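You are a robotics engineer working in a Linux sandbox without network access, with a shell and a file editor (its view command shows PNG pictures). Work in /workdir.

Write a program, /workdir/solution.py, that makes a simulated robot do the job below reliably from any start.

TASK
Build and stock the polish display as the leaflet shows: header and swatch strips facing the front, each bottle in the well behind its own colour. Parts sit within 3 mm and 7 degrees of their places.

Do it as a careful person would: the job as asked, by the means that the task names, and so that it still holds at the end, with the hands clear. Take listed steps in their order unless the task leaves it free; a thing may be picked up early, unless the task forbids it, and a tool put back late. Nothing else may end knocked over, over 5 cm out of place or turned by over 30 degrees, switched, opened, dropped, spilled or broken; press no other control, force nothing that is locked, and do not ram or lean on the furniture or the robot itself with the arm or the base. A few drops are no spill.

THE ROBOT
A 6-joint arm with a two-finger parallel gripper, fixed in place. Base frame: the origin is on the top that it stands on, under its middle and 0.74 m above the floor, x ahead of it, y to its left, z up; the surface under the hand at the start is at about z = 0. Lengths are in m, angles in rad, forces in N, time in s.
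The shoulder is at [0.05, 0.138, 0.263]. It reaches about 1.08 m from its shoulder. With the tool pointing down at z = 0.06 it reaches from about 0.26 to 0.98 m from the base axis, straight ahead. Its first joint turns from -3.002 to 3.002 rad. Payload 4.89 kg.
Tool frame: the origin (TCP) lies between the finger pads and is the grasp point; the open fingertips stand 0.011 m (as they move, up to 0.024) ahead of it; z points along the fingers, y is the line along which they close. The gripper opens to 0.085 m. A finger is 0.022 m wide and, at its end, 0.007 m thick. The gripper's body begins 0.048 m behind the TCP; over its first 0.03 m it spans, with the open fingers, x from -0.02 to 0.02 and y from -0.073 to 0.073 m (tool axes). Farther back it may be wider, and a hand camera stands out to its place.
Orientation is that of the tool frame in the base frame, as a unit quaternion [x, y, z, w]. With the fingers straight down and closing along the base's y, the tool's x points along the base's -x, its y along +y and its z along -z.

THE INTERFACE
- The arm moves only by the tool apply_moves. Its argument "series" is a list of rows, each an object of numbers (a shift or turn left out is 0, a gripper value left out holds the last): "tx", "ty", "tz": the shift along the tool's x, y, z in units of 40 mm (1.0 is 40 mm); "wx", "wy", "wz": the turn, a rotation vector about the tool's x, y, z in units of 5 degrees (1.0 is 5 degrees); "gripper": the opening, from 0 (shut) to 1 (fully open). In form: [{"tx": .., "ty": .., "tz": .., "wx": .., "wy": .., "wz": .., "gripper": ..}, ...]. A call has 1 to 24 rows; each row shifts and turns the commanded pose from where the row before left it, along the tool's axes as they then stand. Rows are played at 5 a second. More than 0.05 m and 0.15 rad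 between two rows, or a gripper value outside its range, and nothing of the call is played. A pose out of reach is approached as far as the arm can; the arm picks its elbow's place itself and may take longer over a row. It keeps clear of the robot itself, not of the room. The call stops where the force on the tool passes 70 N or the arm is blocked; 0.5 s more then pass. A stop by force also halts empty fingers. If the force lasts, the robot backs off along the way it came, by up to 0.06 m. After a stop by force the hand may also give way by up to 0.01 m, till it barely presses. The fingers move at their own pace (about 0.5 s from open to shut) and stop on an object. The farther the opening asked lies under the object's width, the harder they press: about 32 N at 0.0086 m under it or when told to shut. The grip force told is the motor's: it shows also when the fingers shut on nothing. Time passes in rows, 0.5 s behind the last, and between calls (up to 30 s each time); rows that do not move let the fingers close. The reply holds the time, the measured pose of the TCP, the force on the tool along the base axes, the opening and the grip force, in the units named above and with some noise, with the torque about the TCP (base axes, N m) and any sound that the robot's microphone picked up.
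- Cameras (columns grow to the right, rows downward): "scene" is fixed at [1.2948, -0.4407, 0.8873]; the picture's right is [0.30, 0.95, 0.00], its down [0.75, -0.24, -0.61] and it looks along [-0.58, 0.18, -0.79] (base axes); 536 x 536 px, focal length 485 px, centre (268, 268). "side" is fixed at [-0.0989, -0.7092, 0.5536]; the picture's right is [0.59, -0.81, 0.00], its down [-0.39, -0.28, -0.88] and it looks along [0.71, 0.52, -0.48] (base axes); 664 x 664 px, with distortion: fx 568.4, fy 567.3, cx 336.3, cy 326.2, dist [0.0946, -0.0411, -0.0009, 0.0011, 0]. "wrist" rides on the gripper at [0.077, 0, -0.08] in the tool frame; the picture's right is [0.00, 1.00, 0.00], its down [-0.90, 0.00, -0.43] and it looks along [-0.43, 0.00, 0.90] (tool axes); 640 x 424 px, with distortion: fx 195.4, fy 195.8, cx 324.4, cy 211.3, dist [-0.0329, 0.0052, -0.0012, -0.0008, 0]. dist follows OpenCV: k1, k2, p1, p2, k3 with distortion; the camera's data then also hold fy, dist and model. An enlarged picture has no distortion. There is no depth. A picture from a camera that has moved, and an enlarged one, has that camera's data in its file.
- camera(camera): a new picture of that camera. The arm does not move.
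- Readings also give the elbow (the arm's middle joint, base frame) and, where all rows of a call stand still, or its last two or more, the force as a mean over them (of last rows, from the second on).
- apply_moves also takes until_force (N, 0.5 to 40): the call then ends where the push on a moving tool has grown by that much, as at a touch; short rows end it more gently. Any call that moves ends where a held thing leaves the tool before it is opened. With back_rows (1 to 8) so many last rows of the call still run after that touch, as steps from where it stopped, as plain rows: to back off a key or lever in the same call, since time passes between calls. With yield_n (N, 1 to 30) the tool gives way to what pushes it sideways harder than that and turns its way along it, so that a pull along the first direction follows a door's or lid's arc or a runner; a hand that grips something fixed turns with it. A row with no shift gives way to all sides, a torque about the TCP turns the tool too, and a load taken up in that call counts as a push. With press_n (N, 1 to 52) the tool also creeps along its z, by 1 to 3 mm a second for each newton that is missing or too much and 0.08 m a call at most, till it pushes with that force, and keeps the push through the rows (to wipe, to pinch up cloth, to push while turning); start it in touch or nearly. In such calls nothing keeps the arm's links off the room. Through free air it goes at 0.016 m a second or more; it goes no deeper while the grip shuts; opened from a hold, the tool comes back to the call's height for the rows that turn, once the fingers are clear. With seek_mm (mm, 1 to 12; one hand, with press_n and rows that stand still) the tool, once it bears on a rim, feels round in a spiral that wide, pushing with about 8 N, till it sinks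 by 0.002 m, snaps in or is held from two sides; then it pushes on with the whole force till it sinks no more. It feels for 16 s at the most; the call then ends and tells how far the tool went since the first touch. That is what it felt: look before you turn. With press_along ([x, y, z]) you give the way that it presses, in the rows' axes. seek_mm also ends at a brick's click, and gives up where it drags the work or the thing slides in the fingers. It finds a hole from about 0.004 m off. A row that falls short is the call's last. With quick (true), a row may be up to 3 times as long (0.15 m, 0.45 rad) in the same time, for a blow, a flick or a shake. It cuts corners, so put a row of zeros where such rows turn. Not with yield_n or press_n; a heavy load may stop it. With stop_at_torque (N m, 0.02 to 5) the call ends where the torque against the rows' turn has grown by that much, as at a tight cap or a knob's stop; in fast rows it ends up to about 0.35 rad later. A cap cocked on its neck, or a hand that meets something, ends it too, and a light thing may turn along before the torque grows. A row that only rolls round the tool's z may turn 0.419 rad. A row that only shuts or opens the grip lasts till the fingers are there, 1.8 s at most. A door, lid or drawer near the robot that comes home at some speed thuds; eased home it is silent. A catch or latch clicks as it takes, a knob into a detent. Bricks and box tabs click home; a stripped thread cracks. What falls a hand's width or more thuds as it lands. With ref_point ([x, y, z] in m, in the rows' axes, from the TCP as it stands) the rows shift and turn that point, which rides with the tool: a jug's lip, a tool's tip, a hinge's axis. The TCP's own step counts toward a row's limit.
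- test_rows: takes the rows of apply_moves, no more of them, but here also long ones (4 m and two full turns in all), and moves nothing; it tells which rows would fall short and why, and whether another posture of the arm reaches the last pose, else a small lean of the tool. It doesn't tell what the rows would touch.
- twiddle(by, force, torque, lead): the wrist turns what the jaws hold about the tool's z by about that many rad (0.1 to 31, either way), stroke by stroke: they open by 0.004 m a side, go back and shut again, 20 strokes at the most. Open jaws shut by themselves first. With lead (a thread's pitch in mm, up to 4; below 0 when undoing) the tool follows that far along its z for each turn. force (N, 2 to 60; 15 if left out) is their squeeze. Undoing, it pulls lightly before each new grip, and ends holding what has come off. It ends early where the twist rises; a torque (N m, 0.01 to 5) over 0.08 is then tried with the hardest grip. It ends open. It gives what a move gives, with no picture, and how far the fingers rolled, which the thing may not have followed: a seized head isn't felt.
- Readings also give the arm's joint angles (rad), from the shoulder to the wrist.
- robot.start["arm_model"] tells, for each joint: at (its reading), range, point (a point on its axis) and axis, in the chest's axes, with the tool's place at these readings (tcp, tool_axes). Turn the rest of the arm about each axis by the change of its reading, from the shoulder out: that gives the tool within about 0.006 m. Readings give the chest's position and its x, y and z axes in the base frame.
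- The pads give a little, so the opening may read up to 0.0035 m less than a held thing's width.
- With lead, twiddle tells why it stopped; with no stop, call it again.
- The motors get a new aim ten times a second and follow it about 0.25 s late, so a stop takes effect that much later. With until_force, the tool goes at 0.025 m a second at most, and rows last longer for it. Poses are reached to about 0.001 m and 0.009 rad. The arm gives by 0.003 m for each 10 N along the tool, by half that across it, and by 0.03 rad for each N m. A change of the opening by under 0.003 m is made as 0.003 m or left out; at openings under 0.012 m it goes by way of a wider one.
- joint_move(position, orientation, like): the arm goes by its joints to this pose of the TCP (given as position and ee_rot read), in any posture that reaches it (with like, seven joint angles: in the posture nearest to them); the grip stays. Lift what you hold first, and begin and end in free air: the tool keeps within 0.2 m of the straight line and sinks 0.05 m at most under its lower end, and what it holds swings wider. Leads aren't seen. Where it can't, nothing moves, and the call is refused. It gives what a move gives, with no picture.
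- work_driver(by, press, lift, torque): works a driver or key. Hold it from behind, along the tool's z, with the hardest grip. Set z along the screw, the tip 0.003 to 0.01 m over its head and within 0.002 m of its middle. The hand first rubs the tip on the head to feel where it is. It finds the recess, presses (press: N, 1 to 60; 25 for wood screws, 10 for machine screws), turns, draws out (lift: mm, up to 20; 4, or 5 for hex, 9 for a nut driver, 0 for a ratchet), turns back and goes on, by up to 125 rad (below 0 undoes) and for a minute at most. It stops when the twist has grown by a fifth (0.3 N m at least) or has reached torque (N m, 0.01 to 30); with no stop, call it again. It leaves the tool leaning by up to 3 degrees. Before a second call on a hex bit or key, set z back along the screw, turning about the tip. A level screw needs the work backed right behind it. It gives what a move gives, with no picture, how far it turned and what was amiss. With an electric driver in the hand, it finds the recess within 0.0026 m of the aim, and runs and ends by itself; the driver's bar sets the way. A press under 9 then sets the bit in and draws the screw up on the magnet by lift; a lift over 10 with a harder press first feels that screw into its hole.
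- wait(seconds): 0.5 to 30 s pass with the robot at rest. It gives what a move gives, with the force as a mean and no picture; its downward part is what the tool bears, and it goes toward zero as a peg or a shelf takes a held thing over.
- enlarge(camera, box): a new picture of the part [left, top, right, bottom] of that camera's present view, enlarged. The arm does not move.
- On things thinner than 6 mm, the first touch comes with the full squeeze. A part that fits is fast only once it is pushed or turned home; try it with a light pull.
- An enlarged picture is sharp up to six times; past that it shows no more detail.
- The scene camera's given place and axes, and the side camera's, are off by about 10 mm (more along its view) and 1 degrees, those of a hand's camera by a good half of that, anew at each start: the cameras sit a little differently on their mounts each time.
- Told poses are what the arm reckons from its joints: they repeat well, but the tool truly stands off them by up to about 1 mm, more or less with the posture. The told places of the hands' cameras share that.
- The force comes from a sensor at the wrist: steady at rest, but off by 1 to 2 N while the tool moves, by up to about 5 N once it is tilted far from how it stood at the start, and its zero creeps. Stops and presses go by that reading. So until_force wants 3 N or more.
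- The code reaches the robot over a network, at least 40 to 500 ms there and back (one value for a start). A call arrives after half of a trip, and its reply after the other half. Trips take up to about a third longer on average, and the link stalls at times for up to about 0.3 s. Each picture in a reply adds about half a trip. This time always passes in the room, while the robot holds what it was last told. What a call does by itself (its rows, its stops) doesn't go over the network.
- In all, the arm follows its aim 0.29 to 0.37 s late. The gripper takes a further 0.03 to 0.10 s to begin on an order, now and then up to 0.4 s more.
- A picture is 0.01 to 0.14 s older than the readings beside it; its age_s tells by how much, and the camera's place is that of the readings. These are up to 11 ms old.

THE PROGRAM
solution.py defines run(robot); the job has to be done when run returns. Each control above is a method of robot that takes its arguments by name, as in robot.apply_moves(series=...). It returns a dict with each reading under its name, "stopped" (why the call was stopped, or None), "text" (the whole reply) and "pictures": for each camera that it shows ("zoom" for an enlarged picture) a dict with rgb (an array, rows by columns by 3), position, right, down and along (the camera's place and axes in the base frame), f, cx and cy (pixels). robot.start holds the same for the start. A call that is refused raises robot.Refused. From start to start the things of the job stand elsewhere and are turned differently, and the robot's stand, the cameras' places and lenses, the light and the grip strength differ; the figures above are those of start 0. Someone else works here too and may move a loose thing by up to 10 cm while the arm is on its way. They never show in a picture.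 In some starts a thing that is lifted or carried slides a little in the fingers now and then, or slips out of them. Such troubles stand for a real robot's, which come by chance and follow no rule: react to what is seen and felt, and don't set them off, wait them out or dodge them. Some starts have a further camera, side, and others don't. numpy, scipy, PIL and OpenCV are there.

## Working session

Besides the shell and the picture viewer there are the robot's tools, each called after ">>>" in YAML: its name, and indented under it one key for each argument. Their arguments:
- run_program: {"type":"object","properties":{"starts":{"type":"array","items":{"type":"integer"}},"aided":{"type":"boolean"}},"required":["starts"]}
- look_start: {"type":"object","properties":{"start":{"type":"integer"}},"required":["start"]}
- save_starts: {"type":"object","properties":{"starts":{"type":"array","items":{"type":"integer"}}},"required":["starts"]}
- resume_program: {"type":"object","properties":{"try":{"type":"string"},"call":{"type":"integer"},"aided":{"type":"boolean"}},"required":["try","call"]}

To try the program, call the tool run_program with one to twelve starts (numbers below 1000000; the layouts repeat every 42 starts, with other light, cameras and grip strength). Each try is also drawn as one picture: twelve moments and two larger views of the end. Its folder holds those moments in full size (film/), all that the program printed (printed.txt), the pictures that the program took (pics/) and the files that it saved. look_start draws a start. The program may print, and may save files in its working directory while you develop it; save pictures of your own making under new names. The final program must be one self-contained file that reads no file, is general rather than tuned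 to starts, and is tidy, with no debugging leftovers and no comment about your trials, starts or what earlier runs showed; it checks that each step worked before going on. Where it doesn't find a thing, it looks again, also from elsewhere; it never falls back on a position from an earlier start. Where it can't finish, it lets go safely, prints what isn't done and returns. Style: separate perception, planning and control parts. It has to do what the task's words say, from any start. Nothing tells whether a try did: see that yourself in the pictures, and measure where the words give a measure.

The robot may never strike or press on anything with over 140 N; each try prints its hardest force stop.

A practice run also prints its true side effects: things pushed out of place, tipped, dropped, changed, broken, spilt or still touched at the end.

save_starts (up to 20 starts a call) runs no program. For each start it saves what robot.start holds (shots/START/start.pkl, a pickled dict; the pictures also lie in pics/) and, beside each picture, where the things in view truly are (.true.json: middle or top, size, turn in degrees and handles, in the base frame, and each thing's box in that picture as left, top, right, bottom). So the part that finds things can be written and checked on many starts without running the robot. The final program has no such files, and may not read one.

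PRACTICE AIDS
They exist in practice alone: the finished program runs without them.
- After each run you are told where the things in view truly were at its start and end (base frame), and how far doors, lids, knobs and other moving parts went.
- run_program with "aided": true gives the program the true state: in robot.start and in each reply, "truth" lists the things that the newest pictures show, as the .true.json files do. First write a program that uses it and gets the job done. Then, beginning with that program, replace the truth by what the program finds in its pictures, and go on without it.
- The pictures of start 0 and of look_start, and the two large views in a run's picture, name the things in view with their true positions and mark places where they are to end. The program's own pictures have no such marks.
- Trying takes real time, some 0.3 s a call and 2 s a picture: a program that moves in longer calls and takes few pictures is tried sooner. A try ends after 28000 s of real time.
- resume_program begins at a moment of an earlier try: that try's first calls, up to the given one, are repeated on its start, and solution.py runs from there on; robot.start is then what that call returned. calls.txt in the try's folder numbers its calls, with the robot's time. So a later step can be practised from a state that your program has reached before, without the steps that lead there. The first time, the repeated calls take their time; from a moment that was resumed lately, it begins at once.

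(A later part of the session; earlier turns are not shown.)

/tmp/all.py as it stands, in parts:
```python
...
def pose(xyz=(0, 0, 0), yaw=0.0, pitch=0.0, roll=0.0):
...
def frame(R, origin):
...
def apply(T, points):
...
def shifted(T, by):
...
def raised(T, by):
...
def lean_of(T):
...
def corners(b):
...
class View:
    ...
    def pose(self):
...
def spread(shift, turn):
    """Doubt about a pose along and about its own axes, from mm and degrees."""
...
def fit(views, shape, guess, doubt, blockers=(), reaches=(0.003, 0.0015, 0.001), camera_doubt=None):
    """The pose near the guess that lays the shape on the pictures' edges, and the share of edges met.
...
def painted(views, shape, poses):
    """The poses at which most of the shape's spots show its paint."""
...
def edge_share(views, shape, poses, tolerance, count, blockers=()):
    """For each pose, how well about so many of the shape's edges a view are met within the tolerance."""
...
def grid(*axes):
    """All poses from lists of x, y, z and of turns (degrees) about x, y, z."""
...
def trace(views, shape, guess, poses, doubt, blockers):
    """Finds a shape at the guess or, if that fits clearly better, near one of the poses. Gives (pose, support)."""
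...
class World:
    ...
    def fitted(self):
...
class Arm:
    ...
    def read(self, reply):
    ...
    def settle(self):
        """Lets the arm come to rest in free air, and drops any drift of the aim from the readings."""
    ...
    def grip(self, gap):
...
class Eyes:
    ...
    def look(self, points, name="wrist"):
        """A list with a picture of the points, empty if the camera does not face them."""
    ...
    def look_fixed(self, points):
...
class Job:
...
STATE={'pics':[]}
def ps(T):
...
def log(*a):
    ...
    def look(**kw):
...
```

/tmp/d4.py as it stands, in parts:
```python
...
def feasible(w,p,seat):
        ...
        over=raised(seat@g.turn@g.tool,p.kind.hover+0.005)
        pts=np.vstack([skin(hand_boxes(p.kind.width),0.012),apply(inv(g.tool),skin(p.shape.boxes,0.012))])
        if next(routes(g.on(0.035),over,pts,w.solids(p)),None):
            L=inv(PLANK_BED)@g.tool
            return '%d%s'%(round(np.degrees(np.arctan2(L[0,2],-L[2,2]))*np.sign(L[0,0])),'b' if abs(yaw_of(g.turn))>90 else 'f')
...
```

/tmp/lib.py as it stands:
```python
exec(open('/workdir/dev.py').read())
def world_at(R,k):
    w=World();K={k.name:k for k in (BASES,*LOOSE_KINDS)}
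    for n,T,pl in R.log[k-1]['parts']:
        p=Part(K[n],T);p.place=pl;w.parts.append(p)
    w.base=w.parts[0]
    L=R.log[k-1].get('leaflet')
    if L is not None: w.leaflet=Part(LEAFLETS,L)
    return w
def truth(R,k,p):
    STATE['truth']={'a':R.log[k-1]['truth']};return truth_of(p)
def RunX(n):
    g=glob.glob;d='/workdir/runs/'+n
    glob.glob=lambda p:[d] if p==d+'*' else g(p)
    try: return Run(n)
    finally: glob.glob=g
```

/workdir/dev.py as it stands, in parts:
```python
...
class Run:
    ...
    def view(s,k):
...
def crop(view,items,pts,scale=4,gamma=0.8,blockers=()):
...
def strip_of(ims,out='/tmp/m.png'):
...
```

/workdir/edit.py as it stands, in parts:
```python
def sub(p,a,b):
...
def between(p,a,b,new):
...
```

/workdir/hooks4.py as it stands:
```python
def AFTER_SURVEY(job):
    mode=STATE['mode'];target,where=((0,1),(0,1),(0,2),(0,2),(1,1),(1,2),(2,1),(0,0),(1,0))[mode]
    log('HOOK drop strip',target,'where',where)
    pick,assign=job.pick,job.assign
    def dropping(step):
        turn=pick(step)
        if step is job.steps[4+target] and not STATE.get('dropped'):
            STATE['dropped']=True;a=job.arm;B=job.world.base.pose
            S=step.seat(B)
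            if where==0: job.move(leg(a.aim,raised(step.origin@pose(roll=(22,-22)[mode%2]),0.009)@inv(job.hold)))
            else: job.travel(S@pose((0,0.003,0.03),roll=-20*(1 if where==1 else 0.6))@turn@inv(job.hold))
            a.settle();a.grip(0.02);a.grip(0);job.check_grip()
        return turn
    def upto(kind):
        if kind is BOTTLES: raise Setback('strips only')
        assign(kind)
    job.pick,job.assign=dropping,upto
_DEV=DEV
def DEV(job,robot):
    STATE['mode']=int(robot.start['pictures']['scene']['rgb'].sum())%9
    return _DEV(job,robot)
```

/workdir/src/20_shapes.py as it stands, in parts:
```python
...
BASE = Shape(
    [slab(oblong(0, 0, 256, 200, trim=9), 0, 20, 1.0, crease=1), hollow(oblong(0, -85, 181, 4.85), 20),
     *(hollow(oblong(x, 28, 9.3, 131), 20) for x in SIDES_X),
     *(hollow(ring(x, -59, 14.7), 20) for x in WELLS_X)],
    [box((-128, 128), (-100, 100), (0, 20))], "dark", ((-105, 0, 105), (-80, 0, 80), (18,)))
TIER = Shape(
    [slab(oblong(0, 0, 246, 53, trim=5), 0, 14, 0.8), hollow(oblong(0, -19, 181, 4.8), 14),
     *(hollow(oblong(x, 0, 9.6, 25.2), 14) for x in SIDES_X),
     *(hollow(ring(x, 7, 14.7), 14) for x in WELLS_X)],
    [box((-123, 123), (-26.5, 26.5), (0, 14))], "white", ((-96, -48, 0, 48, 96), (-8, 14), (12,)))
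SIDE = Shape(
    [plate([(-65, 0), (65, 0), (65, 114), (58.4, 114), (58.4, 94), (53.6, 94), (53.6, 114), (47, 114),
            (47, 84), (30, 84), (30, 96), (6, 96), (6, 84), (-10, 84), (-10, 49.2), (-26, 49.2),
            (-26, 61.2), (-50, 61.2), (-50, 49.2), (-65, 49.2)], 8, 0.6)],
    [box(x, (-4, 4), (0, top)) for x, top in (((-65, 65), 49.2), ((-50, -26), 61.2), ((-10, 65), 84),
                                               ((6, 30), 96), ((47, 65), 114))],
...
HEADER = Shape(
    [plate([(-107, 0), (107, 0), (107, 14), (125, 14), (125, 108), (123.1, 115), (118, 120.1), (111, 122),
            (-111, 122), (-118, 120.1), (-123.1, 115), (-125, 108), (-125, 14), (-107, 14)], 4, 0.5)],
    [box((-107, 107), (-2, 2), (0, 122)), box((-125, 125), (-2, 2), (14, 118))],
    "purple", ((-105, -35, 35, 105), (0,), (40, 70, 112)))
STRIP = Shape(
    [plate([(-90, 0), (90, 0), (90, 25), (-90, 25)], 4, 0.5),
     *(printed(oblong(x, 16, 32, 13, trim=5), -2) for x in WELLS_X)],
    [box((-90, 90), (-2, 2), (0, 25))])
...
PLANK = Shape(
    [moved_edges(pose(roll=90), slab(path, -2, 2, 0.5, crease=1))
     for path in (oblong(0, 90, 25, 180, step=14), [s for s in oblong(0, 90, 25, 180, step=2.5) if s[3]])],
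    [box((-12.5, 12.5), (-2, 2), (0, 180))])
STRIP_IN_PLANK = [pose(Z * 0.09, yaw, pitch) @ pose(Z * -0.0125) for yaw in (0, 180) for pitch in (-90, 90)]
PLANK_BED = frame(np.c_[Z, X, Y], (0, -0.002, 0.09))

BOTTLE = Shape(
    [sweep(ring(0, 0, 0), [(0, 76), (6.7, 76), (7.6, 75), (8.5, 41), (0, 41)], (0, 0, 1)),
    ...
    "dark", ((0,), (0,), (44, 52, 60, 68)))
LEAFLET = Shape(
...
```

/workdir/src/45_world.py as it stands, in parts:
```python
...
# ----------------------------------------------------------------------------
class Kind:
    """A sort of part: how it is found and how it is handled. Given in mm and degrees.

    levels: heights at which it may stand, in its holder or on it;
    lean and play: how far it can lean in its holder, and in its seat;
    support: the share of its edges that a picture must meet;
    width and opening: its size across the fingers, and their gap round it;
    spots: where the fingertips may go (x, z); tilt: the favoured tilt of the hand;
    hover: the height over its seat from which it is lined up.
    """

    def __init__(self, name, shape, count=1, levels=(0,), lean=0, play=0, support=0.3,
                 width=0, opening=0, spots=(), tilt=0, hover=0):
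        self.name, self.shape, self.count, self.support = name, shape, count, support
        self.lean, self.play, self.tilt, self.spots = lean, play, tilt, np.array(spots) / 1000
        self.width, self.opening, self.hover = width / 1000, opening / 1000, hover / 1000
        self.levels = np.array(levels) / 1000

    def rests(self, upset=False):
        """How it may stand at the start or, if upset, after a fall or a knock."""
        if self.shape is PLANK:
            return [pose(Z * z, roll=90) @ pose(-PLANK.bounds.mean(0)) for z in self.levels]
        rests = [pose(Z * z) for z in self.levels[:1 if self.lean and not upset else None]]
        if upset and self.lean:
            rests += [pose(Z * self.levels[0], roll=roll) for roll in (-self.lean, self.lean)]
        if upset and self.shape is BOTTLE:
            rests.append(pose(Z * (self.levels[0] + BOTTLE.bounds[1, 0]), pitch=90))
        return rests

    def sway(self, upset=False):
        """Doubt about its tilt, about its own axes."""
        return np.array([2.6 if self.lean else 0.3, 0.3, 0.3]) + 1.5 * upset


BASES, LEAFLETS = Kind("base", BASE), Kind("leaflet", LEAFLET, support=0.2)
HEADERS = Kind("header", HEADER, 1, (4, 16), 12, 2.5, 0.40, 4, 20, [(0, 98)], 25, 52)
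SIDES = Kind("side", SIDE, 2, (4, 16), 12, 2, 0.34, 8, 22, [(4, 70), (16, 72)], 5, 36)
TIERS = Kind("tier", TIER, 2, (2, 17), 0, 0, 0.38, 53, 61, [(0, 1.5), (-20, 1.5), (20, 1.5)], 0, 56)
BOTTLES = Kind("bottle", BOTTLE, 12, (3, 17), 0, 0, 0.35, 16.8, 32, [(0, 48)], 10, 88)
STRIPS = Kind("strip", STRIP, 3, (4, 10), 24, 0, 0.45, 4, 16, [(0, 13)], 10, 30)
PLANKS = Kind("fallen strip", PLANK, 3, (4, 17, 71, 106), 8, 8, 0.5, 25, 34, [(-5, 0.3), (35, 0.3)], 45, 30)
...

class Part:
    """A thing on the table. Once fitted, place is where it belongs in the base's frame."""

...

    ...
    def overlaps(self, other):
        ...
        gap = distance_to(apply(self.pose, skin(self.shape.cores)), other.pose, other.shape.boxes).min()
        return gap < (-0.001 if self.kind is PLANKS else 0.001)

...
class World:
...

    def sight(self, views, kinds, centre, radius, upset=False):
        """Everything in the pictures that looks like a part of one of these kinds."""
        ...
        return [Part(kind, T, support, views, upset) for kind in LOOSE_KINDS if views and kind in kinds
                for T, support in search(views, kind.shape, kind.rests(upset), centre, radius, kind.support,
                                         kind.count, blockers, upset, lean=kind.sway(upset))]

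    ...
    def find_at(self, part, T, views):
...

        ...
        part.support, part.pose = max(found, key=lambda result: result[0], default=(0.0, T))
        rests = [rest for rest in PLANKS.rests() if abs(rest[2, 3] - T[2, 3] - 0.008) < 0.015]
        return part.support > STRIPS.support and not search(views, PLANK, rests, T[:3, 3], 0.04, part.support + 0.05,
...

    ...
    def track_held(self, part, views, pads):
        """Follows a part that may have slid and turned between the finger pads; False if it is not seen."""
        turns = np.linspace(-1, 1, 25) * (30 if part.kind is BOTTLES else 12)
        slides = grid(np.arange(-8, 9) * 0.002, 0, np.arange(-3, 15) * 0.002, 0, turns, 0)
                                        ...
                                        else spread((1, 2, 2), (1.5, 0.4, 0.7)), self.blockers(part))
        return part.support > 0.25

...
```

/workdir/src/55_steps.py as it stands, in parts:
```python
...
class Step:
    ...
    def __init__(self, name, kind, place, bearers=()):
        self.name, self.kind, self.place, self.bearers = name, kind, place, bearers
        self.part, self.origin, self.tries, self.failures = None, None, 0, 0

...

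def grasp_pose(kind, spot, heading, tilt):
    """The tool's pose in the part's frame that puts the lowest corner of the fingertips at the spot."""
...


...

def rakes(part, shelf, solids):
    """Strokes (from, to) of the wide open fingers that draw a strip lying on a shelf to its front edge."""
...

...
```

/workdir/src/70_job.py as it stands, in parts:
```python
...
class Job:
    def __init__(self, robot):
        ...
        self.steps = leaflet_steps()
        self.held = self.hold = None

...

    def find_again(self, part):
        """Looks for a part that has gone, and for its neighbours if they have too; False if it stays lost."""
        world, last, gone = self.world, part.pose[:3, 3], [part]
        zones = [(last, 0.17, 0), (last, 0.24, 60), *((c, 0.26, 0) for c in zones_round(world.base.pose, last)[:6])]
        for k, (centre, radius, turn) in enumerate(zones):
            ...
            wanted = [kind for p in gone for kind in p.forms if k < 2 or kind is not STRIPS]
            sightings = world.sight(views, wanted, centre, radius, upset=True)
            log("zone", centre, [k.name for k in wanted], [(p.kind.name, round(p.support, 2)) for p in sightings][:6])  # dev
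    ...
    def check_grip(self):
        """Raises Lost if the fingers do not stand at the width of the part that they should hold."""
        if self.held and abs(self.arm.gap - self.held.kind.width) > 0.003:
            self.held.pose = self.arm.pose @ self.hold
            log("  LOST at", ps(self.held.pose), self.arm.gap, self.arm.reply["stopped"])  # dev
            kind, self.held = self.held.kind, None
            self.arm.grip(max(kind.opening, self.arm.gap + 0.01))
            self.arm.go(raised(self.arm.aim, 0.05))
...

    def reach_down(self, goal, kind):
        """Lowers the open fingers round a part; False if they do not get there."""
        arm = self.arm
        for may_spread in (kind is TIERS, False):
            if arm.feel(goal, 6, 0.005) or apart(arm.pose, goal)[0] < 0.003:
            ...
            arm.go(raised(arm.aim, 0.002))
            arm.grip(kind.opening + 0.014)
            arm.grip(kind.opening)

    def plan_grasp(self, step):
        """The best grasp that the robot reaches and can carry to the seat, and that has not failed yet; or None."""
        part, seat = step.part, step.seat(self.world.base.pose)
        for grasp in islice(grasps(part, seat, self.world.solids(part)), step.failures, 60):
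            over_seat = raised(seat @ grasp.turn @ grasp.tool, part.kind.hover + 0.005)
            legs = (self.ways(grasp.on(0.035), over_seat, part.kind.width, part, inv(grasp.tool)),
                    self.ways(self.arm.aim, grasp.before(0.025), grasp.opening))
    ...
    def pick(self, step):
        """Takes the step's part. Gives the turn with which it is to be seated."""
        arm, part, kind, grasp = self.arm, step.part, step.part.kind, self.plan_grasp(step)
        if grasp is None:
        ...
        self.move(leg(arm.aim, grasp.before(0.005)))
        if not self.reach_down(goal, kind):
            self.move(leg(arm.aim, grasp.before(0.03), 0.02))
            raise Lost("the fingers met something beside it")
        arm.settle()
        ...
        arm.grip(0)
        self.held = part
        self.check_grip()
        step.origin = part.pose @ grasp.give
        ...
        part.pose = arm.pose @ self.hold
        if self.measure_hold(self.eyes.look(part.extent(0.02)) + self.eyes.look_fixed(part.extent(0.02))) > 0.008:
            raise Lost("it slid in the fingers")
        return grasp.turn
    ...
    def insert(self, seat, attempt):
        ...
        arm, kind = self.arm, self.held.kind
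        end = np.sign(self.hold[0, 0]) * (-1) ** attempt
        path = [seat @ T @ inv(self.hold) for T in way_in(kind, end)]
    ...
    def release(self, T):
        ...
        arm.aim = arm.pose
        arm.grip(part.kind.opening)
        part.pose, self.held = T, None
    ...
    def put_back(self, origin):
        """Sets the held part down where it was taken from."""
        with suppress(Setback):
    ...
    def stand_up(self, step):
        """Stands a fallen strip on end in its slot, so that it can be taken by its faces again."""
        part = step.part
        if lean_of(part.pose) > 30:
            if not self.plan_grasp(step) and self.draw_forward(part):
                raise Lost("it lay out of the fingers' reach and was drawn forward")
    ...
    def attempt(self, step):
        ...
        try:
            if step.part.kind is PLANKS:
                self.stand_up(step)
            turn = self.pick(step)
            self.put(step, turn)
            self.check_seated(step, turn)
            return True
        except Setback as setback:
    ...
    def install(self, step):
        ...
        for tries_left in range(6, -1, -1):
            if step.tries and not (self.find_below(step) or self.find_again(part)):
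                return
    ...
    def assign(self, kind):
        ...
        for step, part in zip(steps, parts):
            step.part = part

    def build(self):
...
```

```bash
cd /workdir && cp -r src /tmp/src_025 && python - <<'E'
exec(open('edit.py').read())
J='src/70_job.py';S='src/55_steps.py';W='src/45_world.py';P='src/50_plan.py';H='src/20_shapes.py'
sub(H,'PLANK_BED = frame(np.c_[Z, X, Y], (0, -0.002, 0.09))\n','')
between(W,'class Kind:','class Part:','''class Kind:
    """A sort of part. Given in mm and degrees.

    levels: heights at which it may stand, in its holder or on it;
    lean and play: how far it can lean in its holder, and in its seat;
    support: the share of its edges that a picture must meet;
    hover: the height over its seat from which it is lined up;
    falls: how it may lie after a fall, as heights of its middle, pitches and rolls.
    """

    def __init__(self, name, shape, count=1, levels=(0,), lean=0, play=0, support=0.3, hover=0, falls=()):
        self.name, self.shape, self.count, self.support = name, shape, count, support
        self.levels, self.lean, self.play, self.hover = np.array(levels) / 1000, lean, play, hover / 1000
        poses = [pose(Z * z / 1000, 0, pitch, roll) @ pose(-shape.bounds.mean(0))
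                 for ranges in falls for z, pitch, roll in product(*ranges)]
        self.falls = [T for T in poses if apply(T, corners(shape.bounds))[:, 2].min() > -0.008]

    def rests(self, upset=False, fallen=False):
        """How it may stand at the start or, if upset, after a knock or a fall."""
        rests = [pose(Z * z) for z in self.levels[:1 if self.lean and not upset else None]]
        if upset and self.lean:
            rests += [pose(Z * z, roll=roll) for z in self.levels[:1] for roll in (-self.lean, self.lean)]
        return rests + self.falls * fallen

    def sway(self, upset=False):
        """Doubt about its tilt, about its own axes."""
        return np.array([2.6 if self.lean else 0.3, 0.3, 0.3]) + (3 if self.falls else 1.5) * upset


BASES, LEAFLETS = Kind("base", BASE), Kind("leaflet", LEAFLET, support=0.2)
HEADERS = Kind("header", HEADER, 1, (4, 16), 12, 2.5, 0.40, 52)
SIDES = Kind("side", SIDE, 2, (4, 16), 12, 2, 0.34, 36,
             [((5, 16, 27, 40), (-13, 0, 13), (-103, -90, -77, 77, 90, 103))])
TIERS = Kind("tier", TIER, 2, (2, 17), 0, 0, 0.38, 56, [(range(15, 125, 15), (-11, 0, 11), (-50, -25, 0, 25, 50))])
BOTTLES = Kind("bottle", BOTTLE, 12, (3, 17), 0, 0, 0.35, 88,
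               [((15, 31, 82, 117), (90,), (0,)), ((107, 142), (0,), (0,))])
STRIPS = Kind("strip", STRIP, 3, (4, 10), 24, 0, 0.45, 30)
PLANKS = Kind("fallen strip", PLANK, 3, (), 8, 8, 0.5, 30, [((4, 17, 71, 106), (0,), (90,))])
LOOSE_KINDS = (HEADERS, SIDES, TIERS, BOTTLES, STRIPS, PLANKS)


''')
sub(W,'return gap < (-0.001 if self.kind is PLANKS else 0.001)','return gap < (-0.001 if self.upset and self.kind.falls else 0.001)')
sub(W,'def sight(self, views, kinds, centre, radius, upset=False):','def sight(self, views, kinds, centre, radius, upset=False, fallen=False):')
sub(W,'''kind.rests(upset), centre, radius, kind.support,
                                         kind.count, blockers, upset, lean=kind.sway(upset))]''','''kind.rests(upset, fallen), centre, radius,
                                         kind.support, kind.count, blockers, upset, lean=kind.sway(upset))]''')
sub(W,'rests = [rest for rest in PLANKS.rests() if','rests = [rest for rest in PLANKS.falls if')
between(W,'        turns = np.linspace(-1, 1, 25)','        return part.support > 0.25','''        across = np.abs(pads[:3, 1] @ part.pose[:3, :3]) > 0.7
        turns = np.linspace(-1, 1, 25) * (12 if across[1] and part.kind is not BOTTLES else 30)
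        slides = grid(np.arange(-8, 9) * 0.002, 0, np.arange(-3, 15) * 0.002, 0, turns, 0)
        doubt = spread(np.where(across, 1, 2), np.where(across, 1.5, (0.4, 0.4, 0.7)))
        part.pose, part.support = trace(views, part.shape, part.pose, pads @ slides @ inv(pads) @ part.pose,
                                        doubt, self.blockers(part))
''')
sub(S,'self.part, self.origin, self.tries, self.failures = None, None, 0, 0','self.part = self.home = self.origin = None\n        self.tries = self.failures = 0')
between(S,'def grasp_pose','def rakes','''class Handle:
    """Where the fingers take a part. Given in mm and degrees.

    width and opening: its size across the fingers, and their gap round it;
    spots: where the lowest corner of the fingertips may go (x, z); tilt: the favoured tilt of the hand;
    beds: the frames on the part in which these hold, with y across the fingers and z towards the hand.
    """

    def __init__(self, width, opening, spots, tilt, beds=(np.eye(4),)):
        self.width, self.opening, self.spots = width / 1000, opening / 1000, np.array(spots) / 1000
        self.tilt, self.beds = tilt, beds

    def tool(self, spot, heading, tilt):
        tips = tool_pose((spot[0], 0, spot[1] + 0.011 * np.sin(np.radians(abs(tilt)))), heading, tilt)
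        return tips @ pose((0, 0, -finger_tip(self.width)))


def plate_beds(x, z, thickness):
    """Beds under a plate that lies on either face, for fingers that close along the plate's x."""
    return [frame(np.c_[Z, side * X, side * Y], np.array([x, -side * thickness / 2, z]) / 1000) for side in (1, -1)]


HANDLES = {
    HEADERS: Handle(4, 20, [(0, 98)], 25),
    SIDES: Handle(8, 22, [(4, 70), (16, 72)], 5),
    TIERS: Handle(53, 61, [(0, 1.5), (-20, 1.5), (20, 1.5)], 0),
    BOTTLES: Handle(16.8, 32, [(0, 48)], 10),
    STRIPS: Handle(4, 16, [(0, 13)], 10),
    PLANKS: Handle(25, 34, [(-5, 0.3), (35, 0.3)], 45, plate_beds(0, 90, 4)),
}
SIDE_FORK = Handle(18, 27, [(3, 0.5)], 45, plate_beds(56, 98, 8))
TIER_EDGE = Handle(14, 24, [(0, -18), (48, -18), (-48, -18)], 0,
                   [pose((0, side * 0.0265, 0.007), roll=-side * 90) for side in (1, -1)])


def handle_of(part):
    """A fallen side is taken by its fork, and a tilted tier by its raised edge."""
    if part.kind is SIDES and lean_of(part.pose) > 60:
        return SIDE_FORK
    return TIER_EDGE if part.kind is TIERS and abs(part.pose[2, 1]) > 0.42 else HANDLES[part.kind]


class Grasp:
    """A way to take a part.

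    tool: the tool's pose on the gripped part; give: how the part's frame moves as the fingers
    close on it; turn: how the part is turned in its seat.
    """

    def __init__(self, part, handle, bed, tool, give):
        self.part, self.handle, self.bed, self.tool, self.give, self.turn = part, handle, bed, bed @ tool, give, None
        self.opening = handle.opening + round(0.05 * abs(give[1, 2]), 3) * (part.kind is STRIPS)

    def on(self, lift=0.0):
        """The tool's pose on the part, or with the part drawn out by so much."""
        T = self.part.pose @ self.give
        axis = T[:3, np.abs(T[2, :3]).argmax()]
        return shifted(T @ self.tool, lift * (axis * np.sign(axis[2]) if self.part.kind.lean else Z))

    def before(self, gap):
        """The tool's pose on its way in, with the fingertips this far short of the part."""
        part, T = self.part, self.on()
        way = Z if part.kind is BOTTLES else (part.pose @ self.give @ self.bed)[:3, 2]
        depth = ((part.extent(0) - apply(T, Z * finger_tip(self.handle.width))) @ way).max()
        return shifted(T, (depth + gap) * way)

    def room(self, solids):
        """The least clearance of the open hand on its way in."""
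        return min(clearance(T, hand_skin(self.opening), solids)
                   for T in (self.on(0.003), self.before(0.005), self.before(0.025)))


def freedoms(part, handle):
    """The gives, the turns in its seat and the hand's headings that a part allows.

    A bottle is round, so it may be taken from any side and set down either way across its row.
    A strip has play in its holder: the fingers set it upright, or lean it away from what is near.
    Of a fallen strip either end may go down. A tier held by its edge is set down on the other edge.
    """
    gives, turns = [np.eye(4)], [np.eye(4)]
    if part.kind is BOTTLES:
        return [pose(yaw=spin) for spin in range(0, 360, 15)], [pose(yaw=-90), pose(yaw=90)], (0,)
    if part.kind is STRIPS and lean_of(part.pose) < 60:
        gives += [pose(roll=roll - np.degrees(np.arcsin(part.pose[2, 1]))) for roll in (0, -4, 4)]
    elif part.kind is PLANKS:
        gives, turns = [np.eye(4), pose(PLANK.bounds[1] * Z, pitch=180)], [np.eye(4), pose(yaw=180)]
    elif handle is TIER_EDGE:
        turns = [pose(Z * 0.025, yaw, 0, 45 * np.sign(part.pose[2, 1])) for yaw in (0, 180)]
    return gives, turns, (0, 180)


def grasps(part, seat, solids):
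    """Ways to take a part that also suit its seat, best first."""
    kind, handle, options, floor = part.kind, handle_of(part), [], part.foot - 0.0005
    outline = np.vstack([corners(b) for b in hand_boxes(handle.opening)])
    gives, turns, headings = freedoms(part, handle)
    beds = [bed for bed in handle.beds if (part.pose @ bed)[2, 2] > -0.3]
    for (k, spot), heading, tilt, give, bed in product(enumerate(handle.spots), headings, range(-45, 46, 5), gives, beds):
        grasp = Grasp(part, handle, bed, handle.tool(spot, heading, tilt), give)
        T = grasp.on()
        if in_reach(T) and in_reach(raised(T, 0.08)) and apply(T, outline)[:, 2].min() > floor:
            q = posture(T)[0]
            strain = 40 * max(0, q[2] - 2.35) + 100 * max(0, 0.5 - q[2]) + 2 * abs(q[5]) * (kind is BOTTLES)
            strain += 5 * lean_of(part.pose @ give) * (kind is STRIPS)
            options.append((abs(tilt - handle.tilt) + max(0, -tilt) + 12 * k + strain, grasp))
    options.sort(key=lambda option: option[0])
    for margin, (_, grasp) in product((0.006, 0.002, -0.003 * (kind is TIERS)), options):
        if grasp.turn is None and grasp.room(solids) > margin:
            seated = [seat @ turn @ grasp.tool for turn in turns]
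            rooms = [clearance(T, hand_skin(handle.opening), solids)
                     if in_reach(T) and in_reach(raised(T, kind.hover)) else -1 for T in seated]
            if max(rooms) > margin:
                grasp.turn = turns[np.argmax(rooms)]
                yield grasp


''')
sub(J,'self.held = self.hold = None','self.held = self.hold = self.handle = None')
sub(J,'''    def find_again(self, part):
        """Looks for a part that has gone, and for its neighbours if they have too; False if it stays lost."""
        world, last, gone = self.world, part.pose[:3, 3], [part]
''','''    def find_again(self, part, dropped):
        """Looks for a part that has gone, and for its neighbours if they have too; False if it stays lost."""
        world, last, gone = self.world, apply(part.pose, part.shape.bounds.mean(0)), [part]
        dropped = dropped or lean_of(part.pose) > 20
''')
sub(J,'world.sight(views, wanted, centre, radius, upset=True)','world.sight(views, wanted, centre, radius, upset=True, fallen=bool(dropped or k))')
sub(J,'abs(self.arm.gap - self.held.kind.width) > 0.003','abs(self.arm.gap - self.handle.width) > 0.003')
sub(J,'''            kind, self.held = self.held.kind, None
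            self.arm.grip(max(kind.opening, self.arm.gap + 0.01))''','''            self.held = None
            self.arm.grip(min(FULL_GAP, max(self.handle.opening, self.arm.gap + 0.01)))''')
sub(J,'def reach_down(self, goal, kind):','def reach_down(self, goal, handle):')
sub(J,'(kind is TIERS, False)','(handle is HANDLES[TIERS], False)')
sub(J,'arm.grip(kind.opening + 0.014)\n            arm.grip(kind.opening)','arm.grip(handle.opening + 0.014)\n            arm.grip(handle.opening)')
sub(J,'''        part, seat = step.part, step.seat(self.world.base.pose)
        for grasp''','''        part = step.part
        seat = step.home if handle_of(part) is TIER_EDGE else step.seat(self.world.base.pose)
        for grasp''')
sub(J,'over_seat, part.kind.width, part','over_seat, grasp.handle.width, part')
sub(J,'arm, part, kind, grasp = self.arm, step.part, step.part.kind, self.plan_grasp(step)','arm, part, grasp = self.arm, step.part, self.plan_grasp(step)')
sub(J,'self.reach_down(goal, kind)','self.reach_down(goal, grasp.handle)')
sub(J,'raise Lost("the fingers met something beside it")','raise Setback("the fingers met something beside it")')
sub(J,'        self.held = part\n','        self.held, self.handle = part, grasp.handle\n')
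sub(J,'''        if self.measure_hold(self.eyes.look(part.extent(0.02)) + self.eyes.look_fixed(part.extent(0.02))) > 0.008:
''','''        slide = self.measure_hold(self.eyes.look(part.extent(0.02)) + self.eyes.look_fixed(part.extent(0.02)))
        if slide > (0.004 if grasp.handle is HANDLES[TIERS] else 0.008):
''')
sub(J,'end = np.sign(self.hold[0, 0]) * (-1) ** attempt','end = np.copysign(1, self.hold[0, 0]) * (-1) ** attempt')
sub(J,'arm.grip(part.kind.opening)','arm.grip(self.handle.opening)')
sub(J,'''"""Sets the held part down where it was taken from."""''','''"""Sets the held part down at a place that it was taken from."""''')
sub(J,'''            if step.part.kind is PLANKS:
                self.stand_up(step)
''','''            if step.part.kind is PLANKS:
                self.stand_up(step)
            if handle_of(step.part) is TIER_EDGE:
                self.put_back(step.home @ self.pick(step))
                raise Lost("it lay tilted and was laid flat")
''')
sub(J,'self.find_again(part)):','self.find_again(part, step.origin is not None)):')
sub(J,'            step.part = part\n','            step.part, step.home = part, part.pose\n')
open('hooks5.py','w').write('''def AFTER_SURVEY(job):
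    mode=STATE['mode'];rng=np.random.default_rng(mode)
    log('HOOK mode',mode)
    pick,assign=job.pick,job.assign
    targets=TARGETS(mode)
    def dropping(step):
        turn=pick(step);k=job.steps.index(step)
        if k in targets:
            f=targets.pop(k);a=job.arm
            goal=raised(step.seat(job.world.base.pose)@turn@inv(job.hold),step.kind.hover)
            path=next(job.ways(a.aim,goal,a.gap,job.held,job.hold));d=[np.linalg.norm((T-a.aim)[:2,3]) for T in path]
            n=len(path) if f>=1 else int(np.searchsorted(np.maximum.accumulate(d),f*d[-1]))+1
            log('HOOK drop',step.name,f)
            job.move(path[:n]);a.settle()
            if f>1: job.move(leg(a.aim,shifted(a.aim,-0.014*job.world.base.pose[:3,1])))
            a.grip(a.gap+0.012);a.grip(0);job.check_grip()
        return turn
    def upto(kind):
        if kind is LAST: raise Setback('so far only')
        assign(kind)
    job.pick,job.assign=dropping,upto
_DEV=DEV
def DEV(job,robot):
    STATE['mode']=int(robot.start['pictures']['scene']['rgb'].sum())%1000
    return _DEV(job,robot)
LAST=STRIPS
def TARGETS(m): return {m%2:(0.35,0.55,0.75,0.9)[m//2%4],2+m//8%2:(0.5,0.7,0.85,1.1,1.1)[m//16%5]}
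''')
E
grep -n "kind\.\(width\|opening\|spots\|tilt\)\|PLANK_BED\|grasp_pose" src/*; sed -i 's/L=inv(PLANK_BED)@g.tool/L=inv(g.bed)@g.tool/; s/p.kind.width/g.handle.width/; s/for s in (13,16,29,7)\]+.*/for s in (13,29)]/' /tmp/d4.py;  OMP_NUM_THREADS=1 python /tmp/d4.py; python /tmp/d8.py | tail -2
cat > /tmp/d9.py <<'E'
exec(open('/tmp/lib.py').read())
R=RunX('025_start33');w=world_at(R,72);p=w.loose(TIERS)[0];views=[R.view(71),R.view(72)];t=time.time()
print(len(TIERS.falls),len(SIDES.falls))
S=w.sight(views,[TIERS],p.pose[:3,3],0.17,True,True)
for s in S: print(ps(s.pose),apply(s.pose,s.shape.bounds.mean(0))*1000,s.support,w.admits(s,[p]),time.time()-t)
s=S[0];w.study(s,[R.view(69),R.view(70)]);print(ps(s.pose),s.support,w.admits(s,[p]));home=[x for x in R.all['surveyed'] if x[0]=='tier'];home=max(home,key=lambda x:np.hypot(*x[1][:2,3]))[1];p.pose=s.pose
for g in islice(grasps(p,home,w.solids(p)),3): print(ps(g.on()),g.room(w.solids(p)),ps(g.turn))
E
python /tmp/d9.py
```

```text
020_start13 base 639 -216 6  -62:--/2  -70:--/4  -85:20b/5  -90:15b/0  -93:20b/0  -12:25b/0  -18:20b/5  -29:20b/0
020_start29 base 636 -197 -175  -62:--/0  -70:--/0  -85:-15f/1  -90:-15f/0  -93:-15f/0  -12:25f/0  -18:20f/4  -29:20f/0
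si:5/0.4 si:0/0.0 ti:0/0.0 ti:0/0.0 st:4/2.1 st:0/1.6 st:1/1.7 st:3/1.6 bo:0/0.1 bo:0/0.2 bo:0/0.2 bo:0/0.2 bo:0/0.2 bo:0/0.2 bo:0/0.2 bo:0/0.2 bo:0/0.2 bo:0/0.2 bo:0/0.2 bo:0/0.2 bo:0/0.2 he:0/0.0
si:5/0.1 si:0/0.0 ti:0/0.1 ti:0/0.1 st:1/2.5 st:0/2.4 st:6/2.2 st:2/2.0 bo:0/0.1 bo:0/0.1 bo:0/0.2 bo:0/0.2 bo:0/0.2 bo:0/0.2 bo:0/0.1 bo:0/0.2 bo:0/0.2 bo:0/0.1 bo:0/0.2 bo:0/0.2 he:0/0.0
100 48
(649.5 -248.2 120.6 | 178.76 -4.32 51.15) [ 649.91 -242.71  124.97] 0.44339829250293583 True 75.76342439651489
(625.2 -447.9 39.8 | -178.56 0.09 -51.01) [ 625.37 -453.29   44.22] 0.39585690577580523 True 75.7701063156128
(630.0 -169.6 25.6 | -1.05 4.51 -50.89) [ 630.49 -164.22   30.05] 0.3932125765011501 False 75.77058100700378
(652.6 -219.1 84.3 | -1.05 4.56 -51.21) [ 653.03 -213.69   88.7 ] 0.3834948513854761 True 75.77664279937744
(647.6 -248.1 120.8 | 178.76 -4.33 51.17) 0.3503162454257528 False
(699.6 -265.2 147.8 | -178.07 -8.21 140.83) 0.049402764589367765 (0.0 0.0 25.0 | 0.00 0.00 45.00)
(701.8 -265.7 148.2 | -174.84 -12.07 140.26) 0.04940667592394295 (0.0 0.0 25.0 | 0.00 0.00 45.00)
(699.6 -265.2 147.8 | 1.93 8.21 -140.83) 0.049402764589367765 (0.0 0.0 25.0 | 0.00 0.00 45.00)
```

```bash
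cd /workdir && cat > /tmp/d10.py <<'E'
exec(open('/tmp/lib.py').read())
R=RunX('025_start33');w=world_at(R,72);p=w.loose(TIERS)[0];views=[R.view(71),R.view(72)]
B=[(q.pose,q.shape.cores) for q in w.fitted()]
best=[]
for yaw,roll in product((180,0),(46,-46,134,-134)):
    T=pose((0.690,-0.287,0.093),yaw,0,roll)@pose(-TIER.bounds.mean(0))
    T,s=fit(views,TIER,T,spread(3,3),B);best.append((s,T))
    print(yaw,roll,ps(T),round(s,2),len(painted(views,TIER,T[None])),edge_share(views,TIER,T[None],0.008,200,B),edge_share(views,TIER,T[None],0.002,200,B))
T=max(best,key=lambda b:b[0])[1]
pts=apply(T,corners(TIER.bounds+[[-.04],[.04]]))
strip_of([crop(v,[(TIER,T)],pts,2,blockers=B) for v in views])
E
python /tmp/d10.py
```

```text
180 46 (690.6 -292.4 87.7 | 179.97 0.11 46.31) 0.54 1 [0.68] [0.78]
180 -46 (689.6 -281.2 90.6 | -179.88 0.52 -47.63) 0.18 1 [0.45] [0.28]
180 134 (690.0 -293.0 95.6 | 179.95 -0.12 132.81) 0.31 1 [0.6] [0.33]
180 -134 (690.8 -282.5 97.6 | 179.95 0.09 -133.82) 0.71 1 [0.7] [0.81]
0 46 (690.9 -282.7 88.0 | -0.23 0.73 46.20) 0.18 1 [0.55] [0.28]
0 -46 (690.7 -292.5 87.9 | -0.04 -0.12 -46.06) 0.35 1 [0.56] [0.5]
0 134 (690.8 -282.5 97.6 | -0.05 -0.09 133.82) 0.72 1 [0.72] [0.82]
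0 -134 (690.0 -293.0 95.6 | -0.05 0.12 -132.81) 0.31 1 [0.6] [0.33]
```

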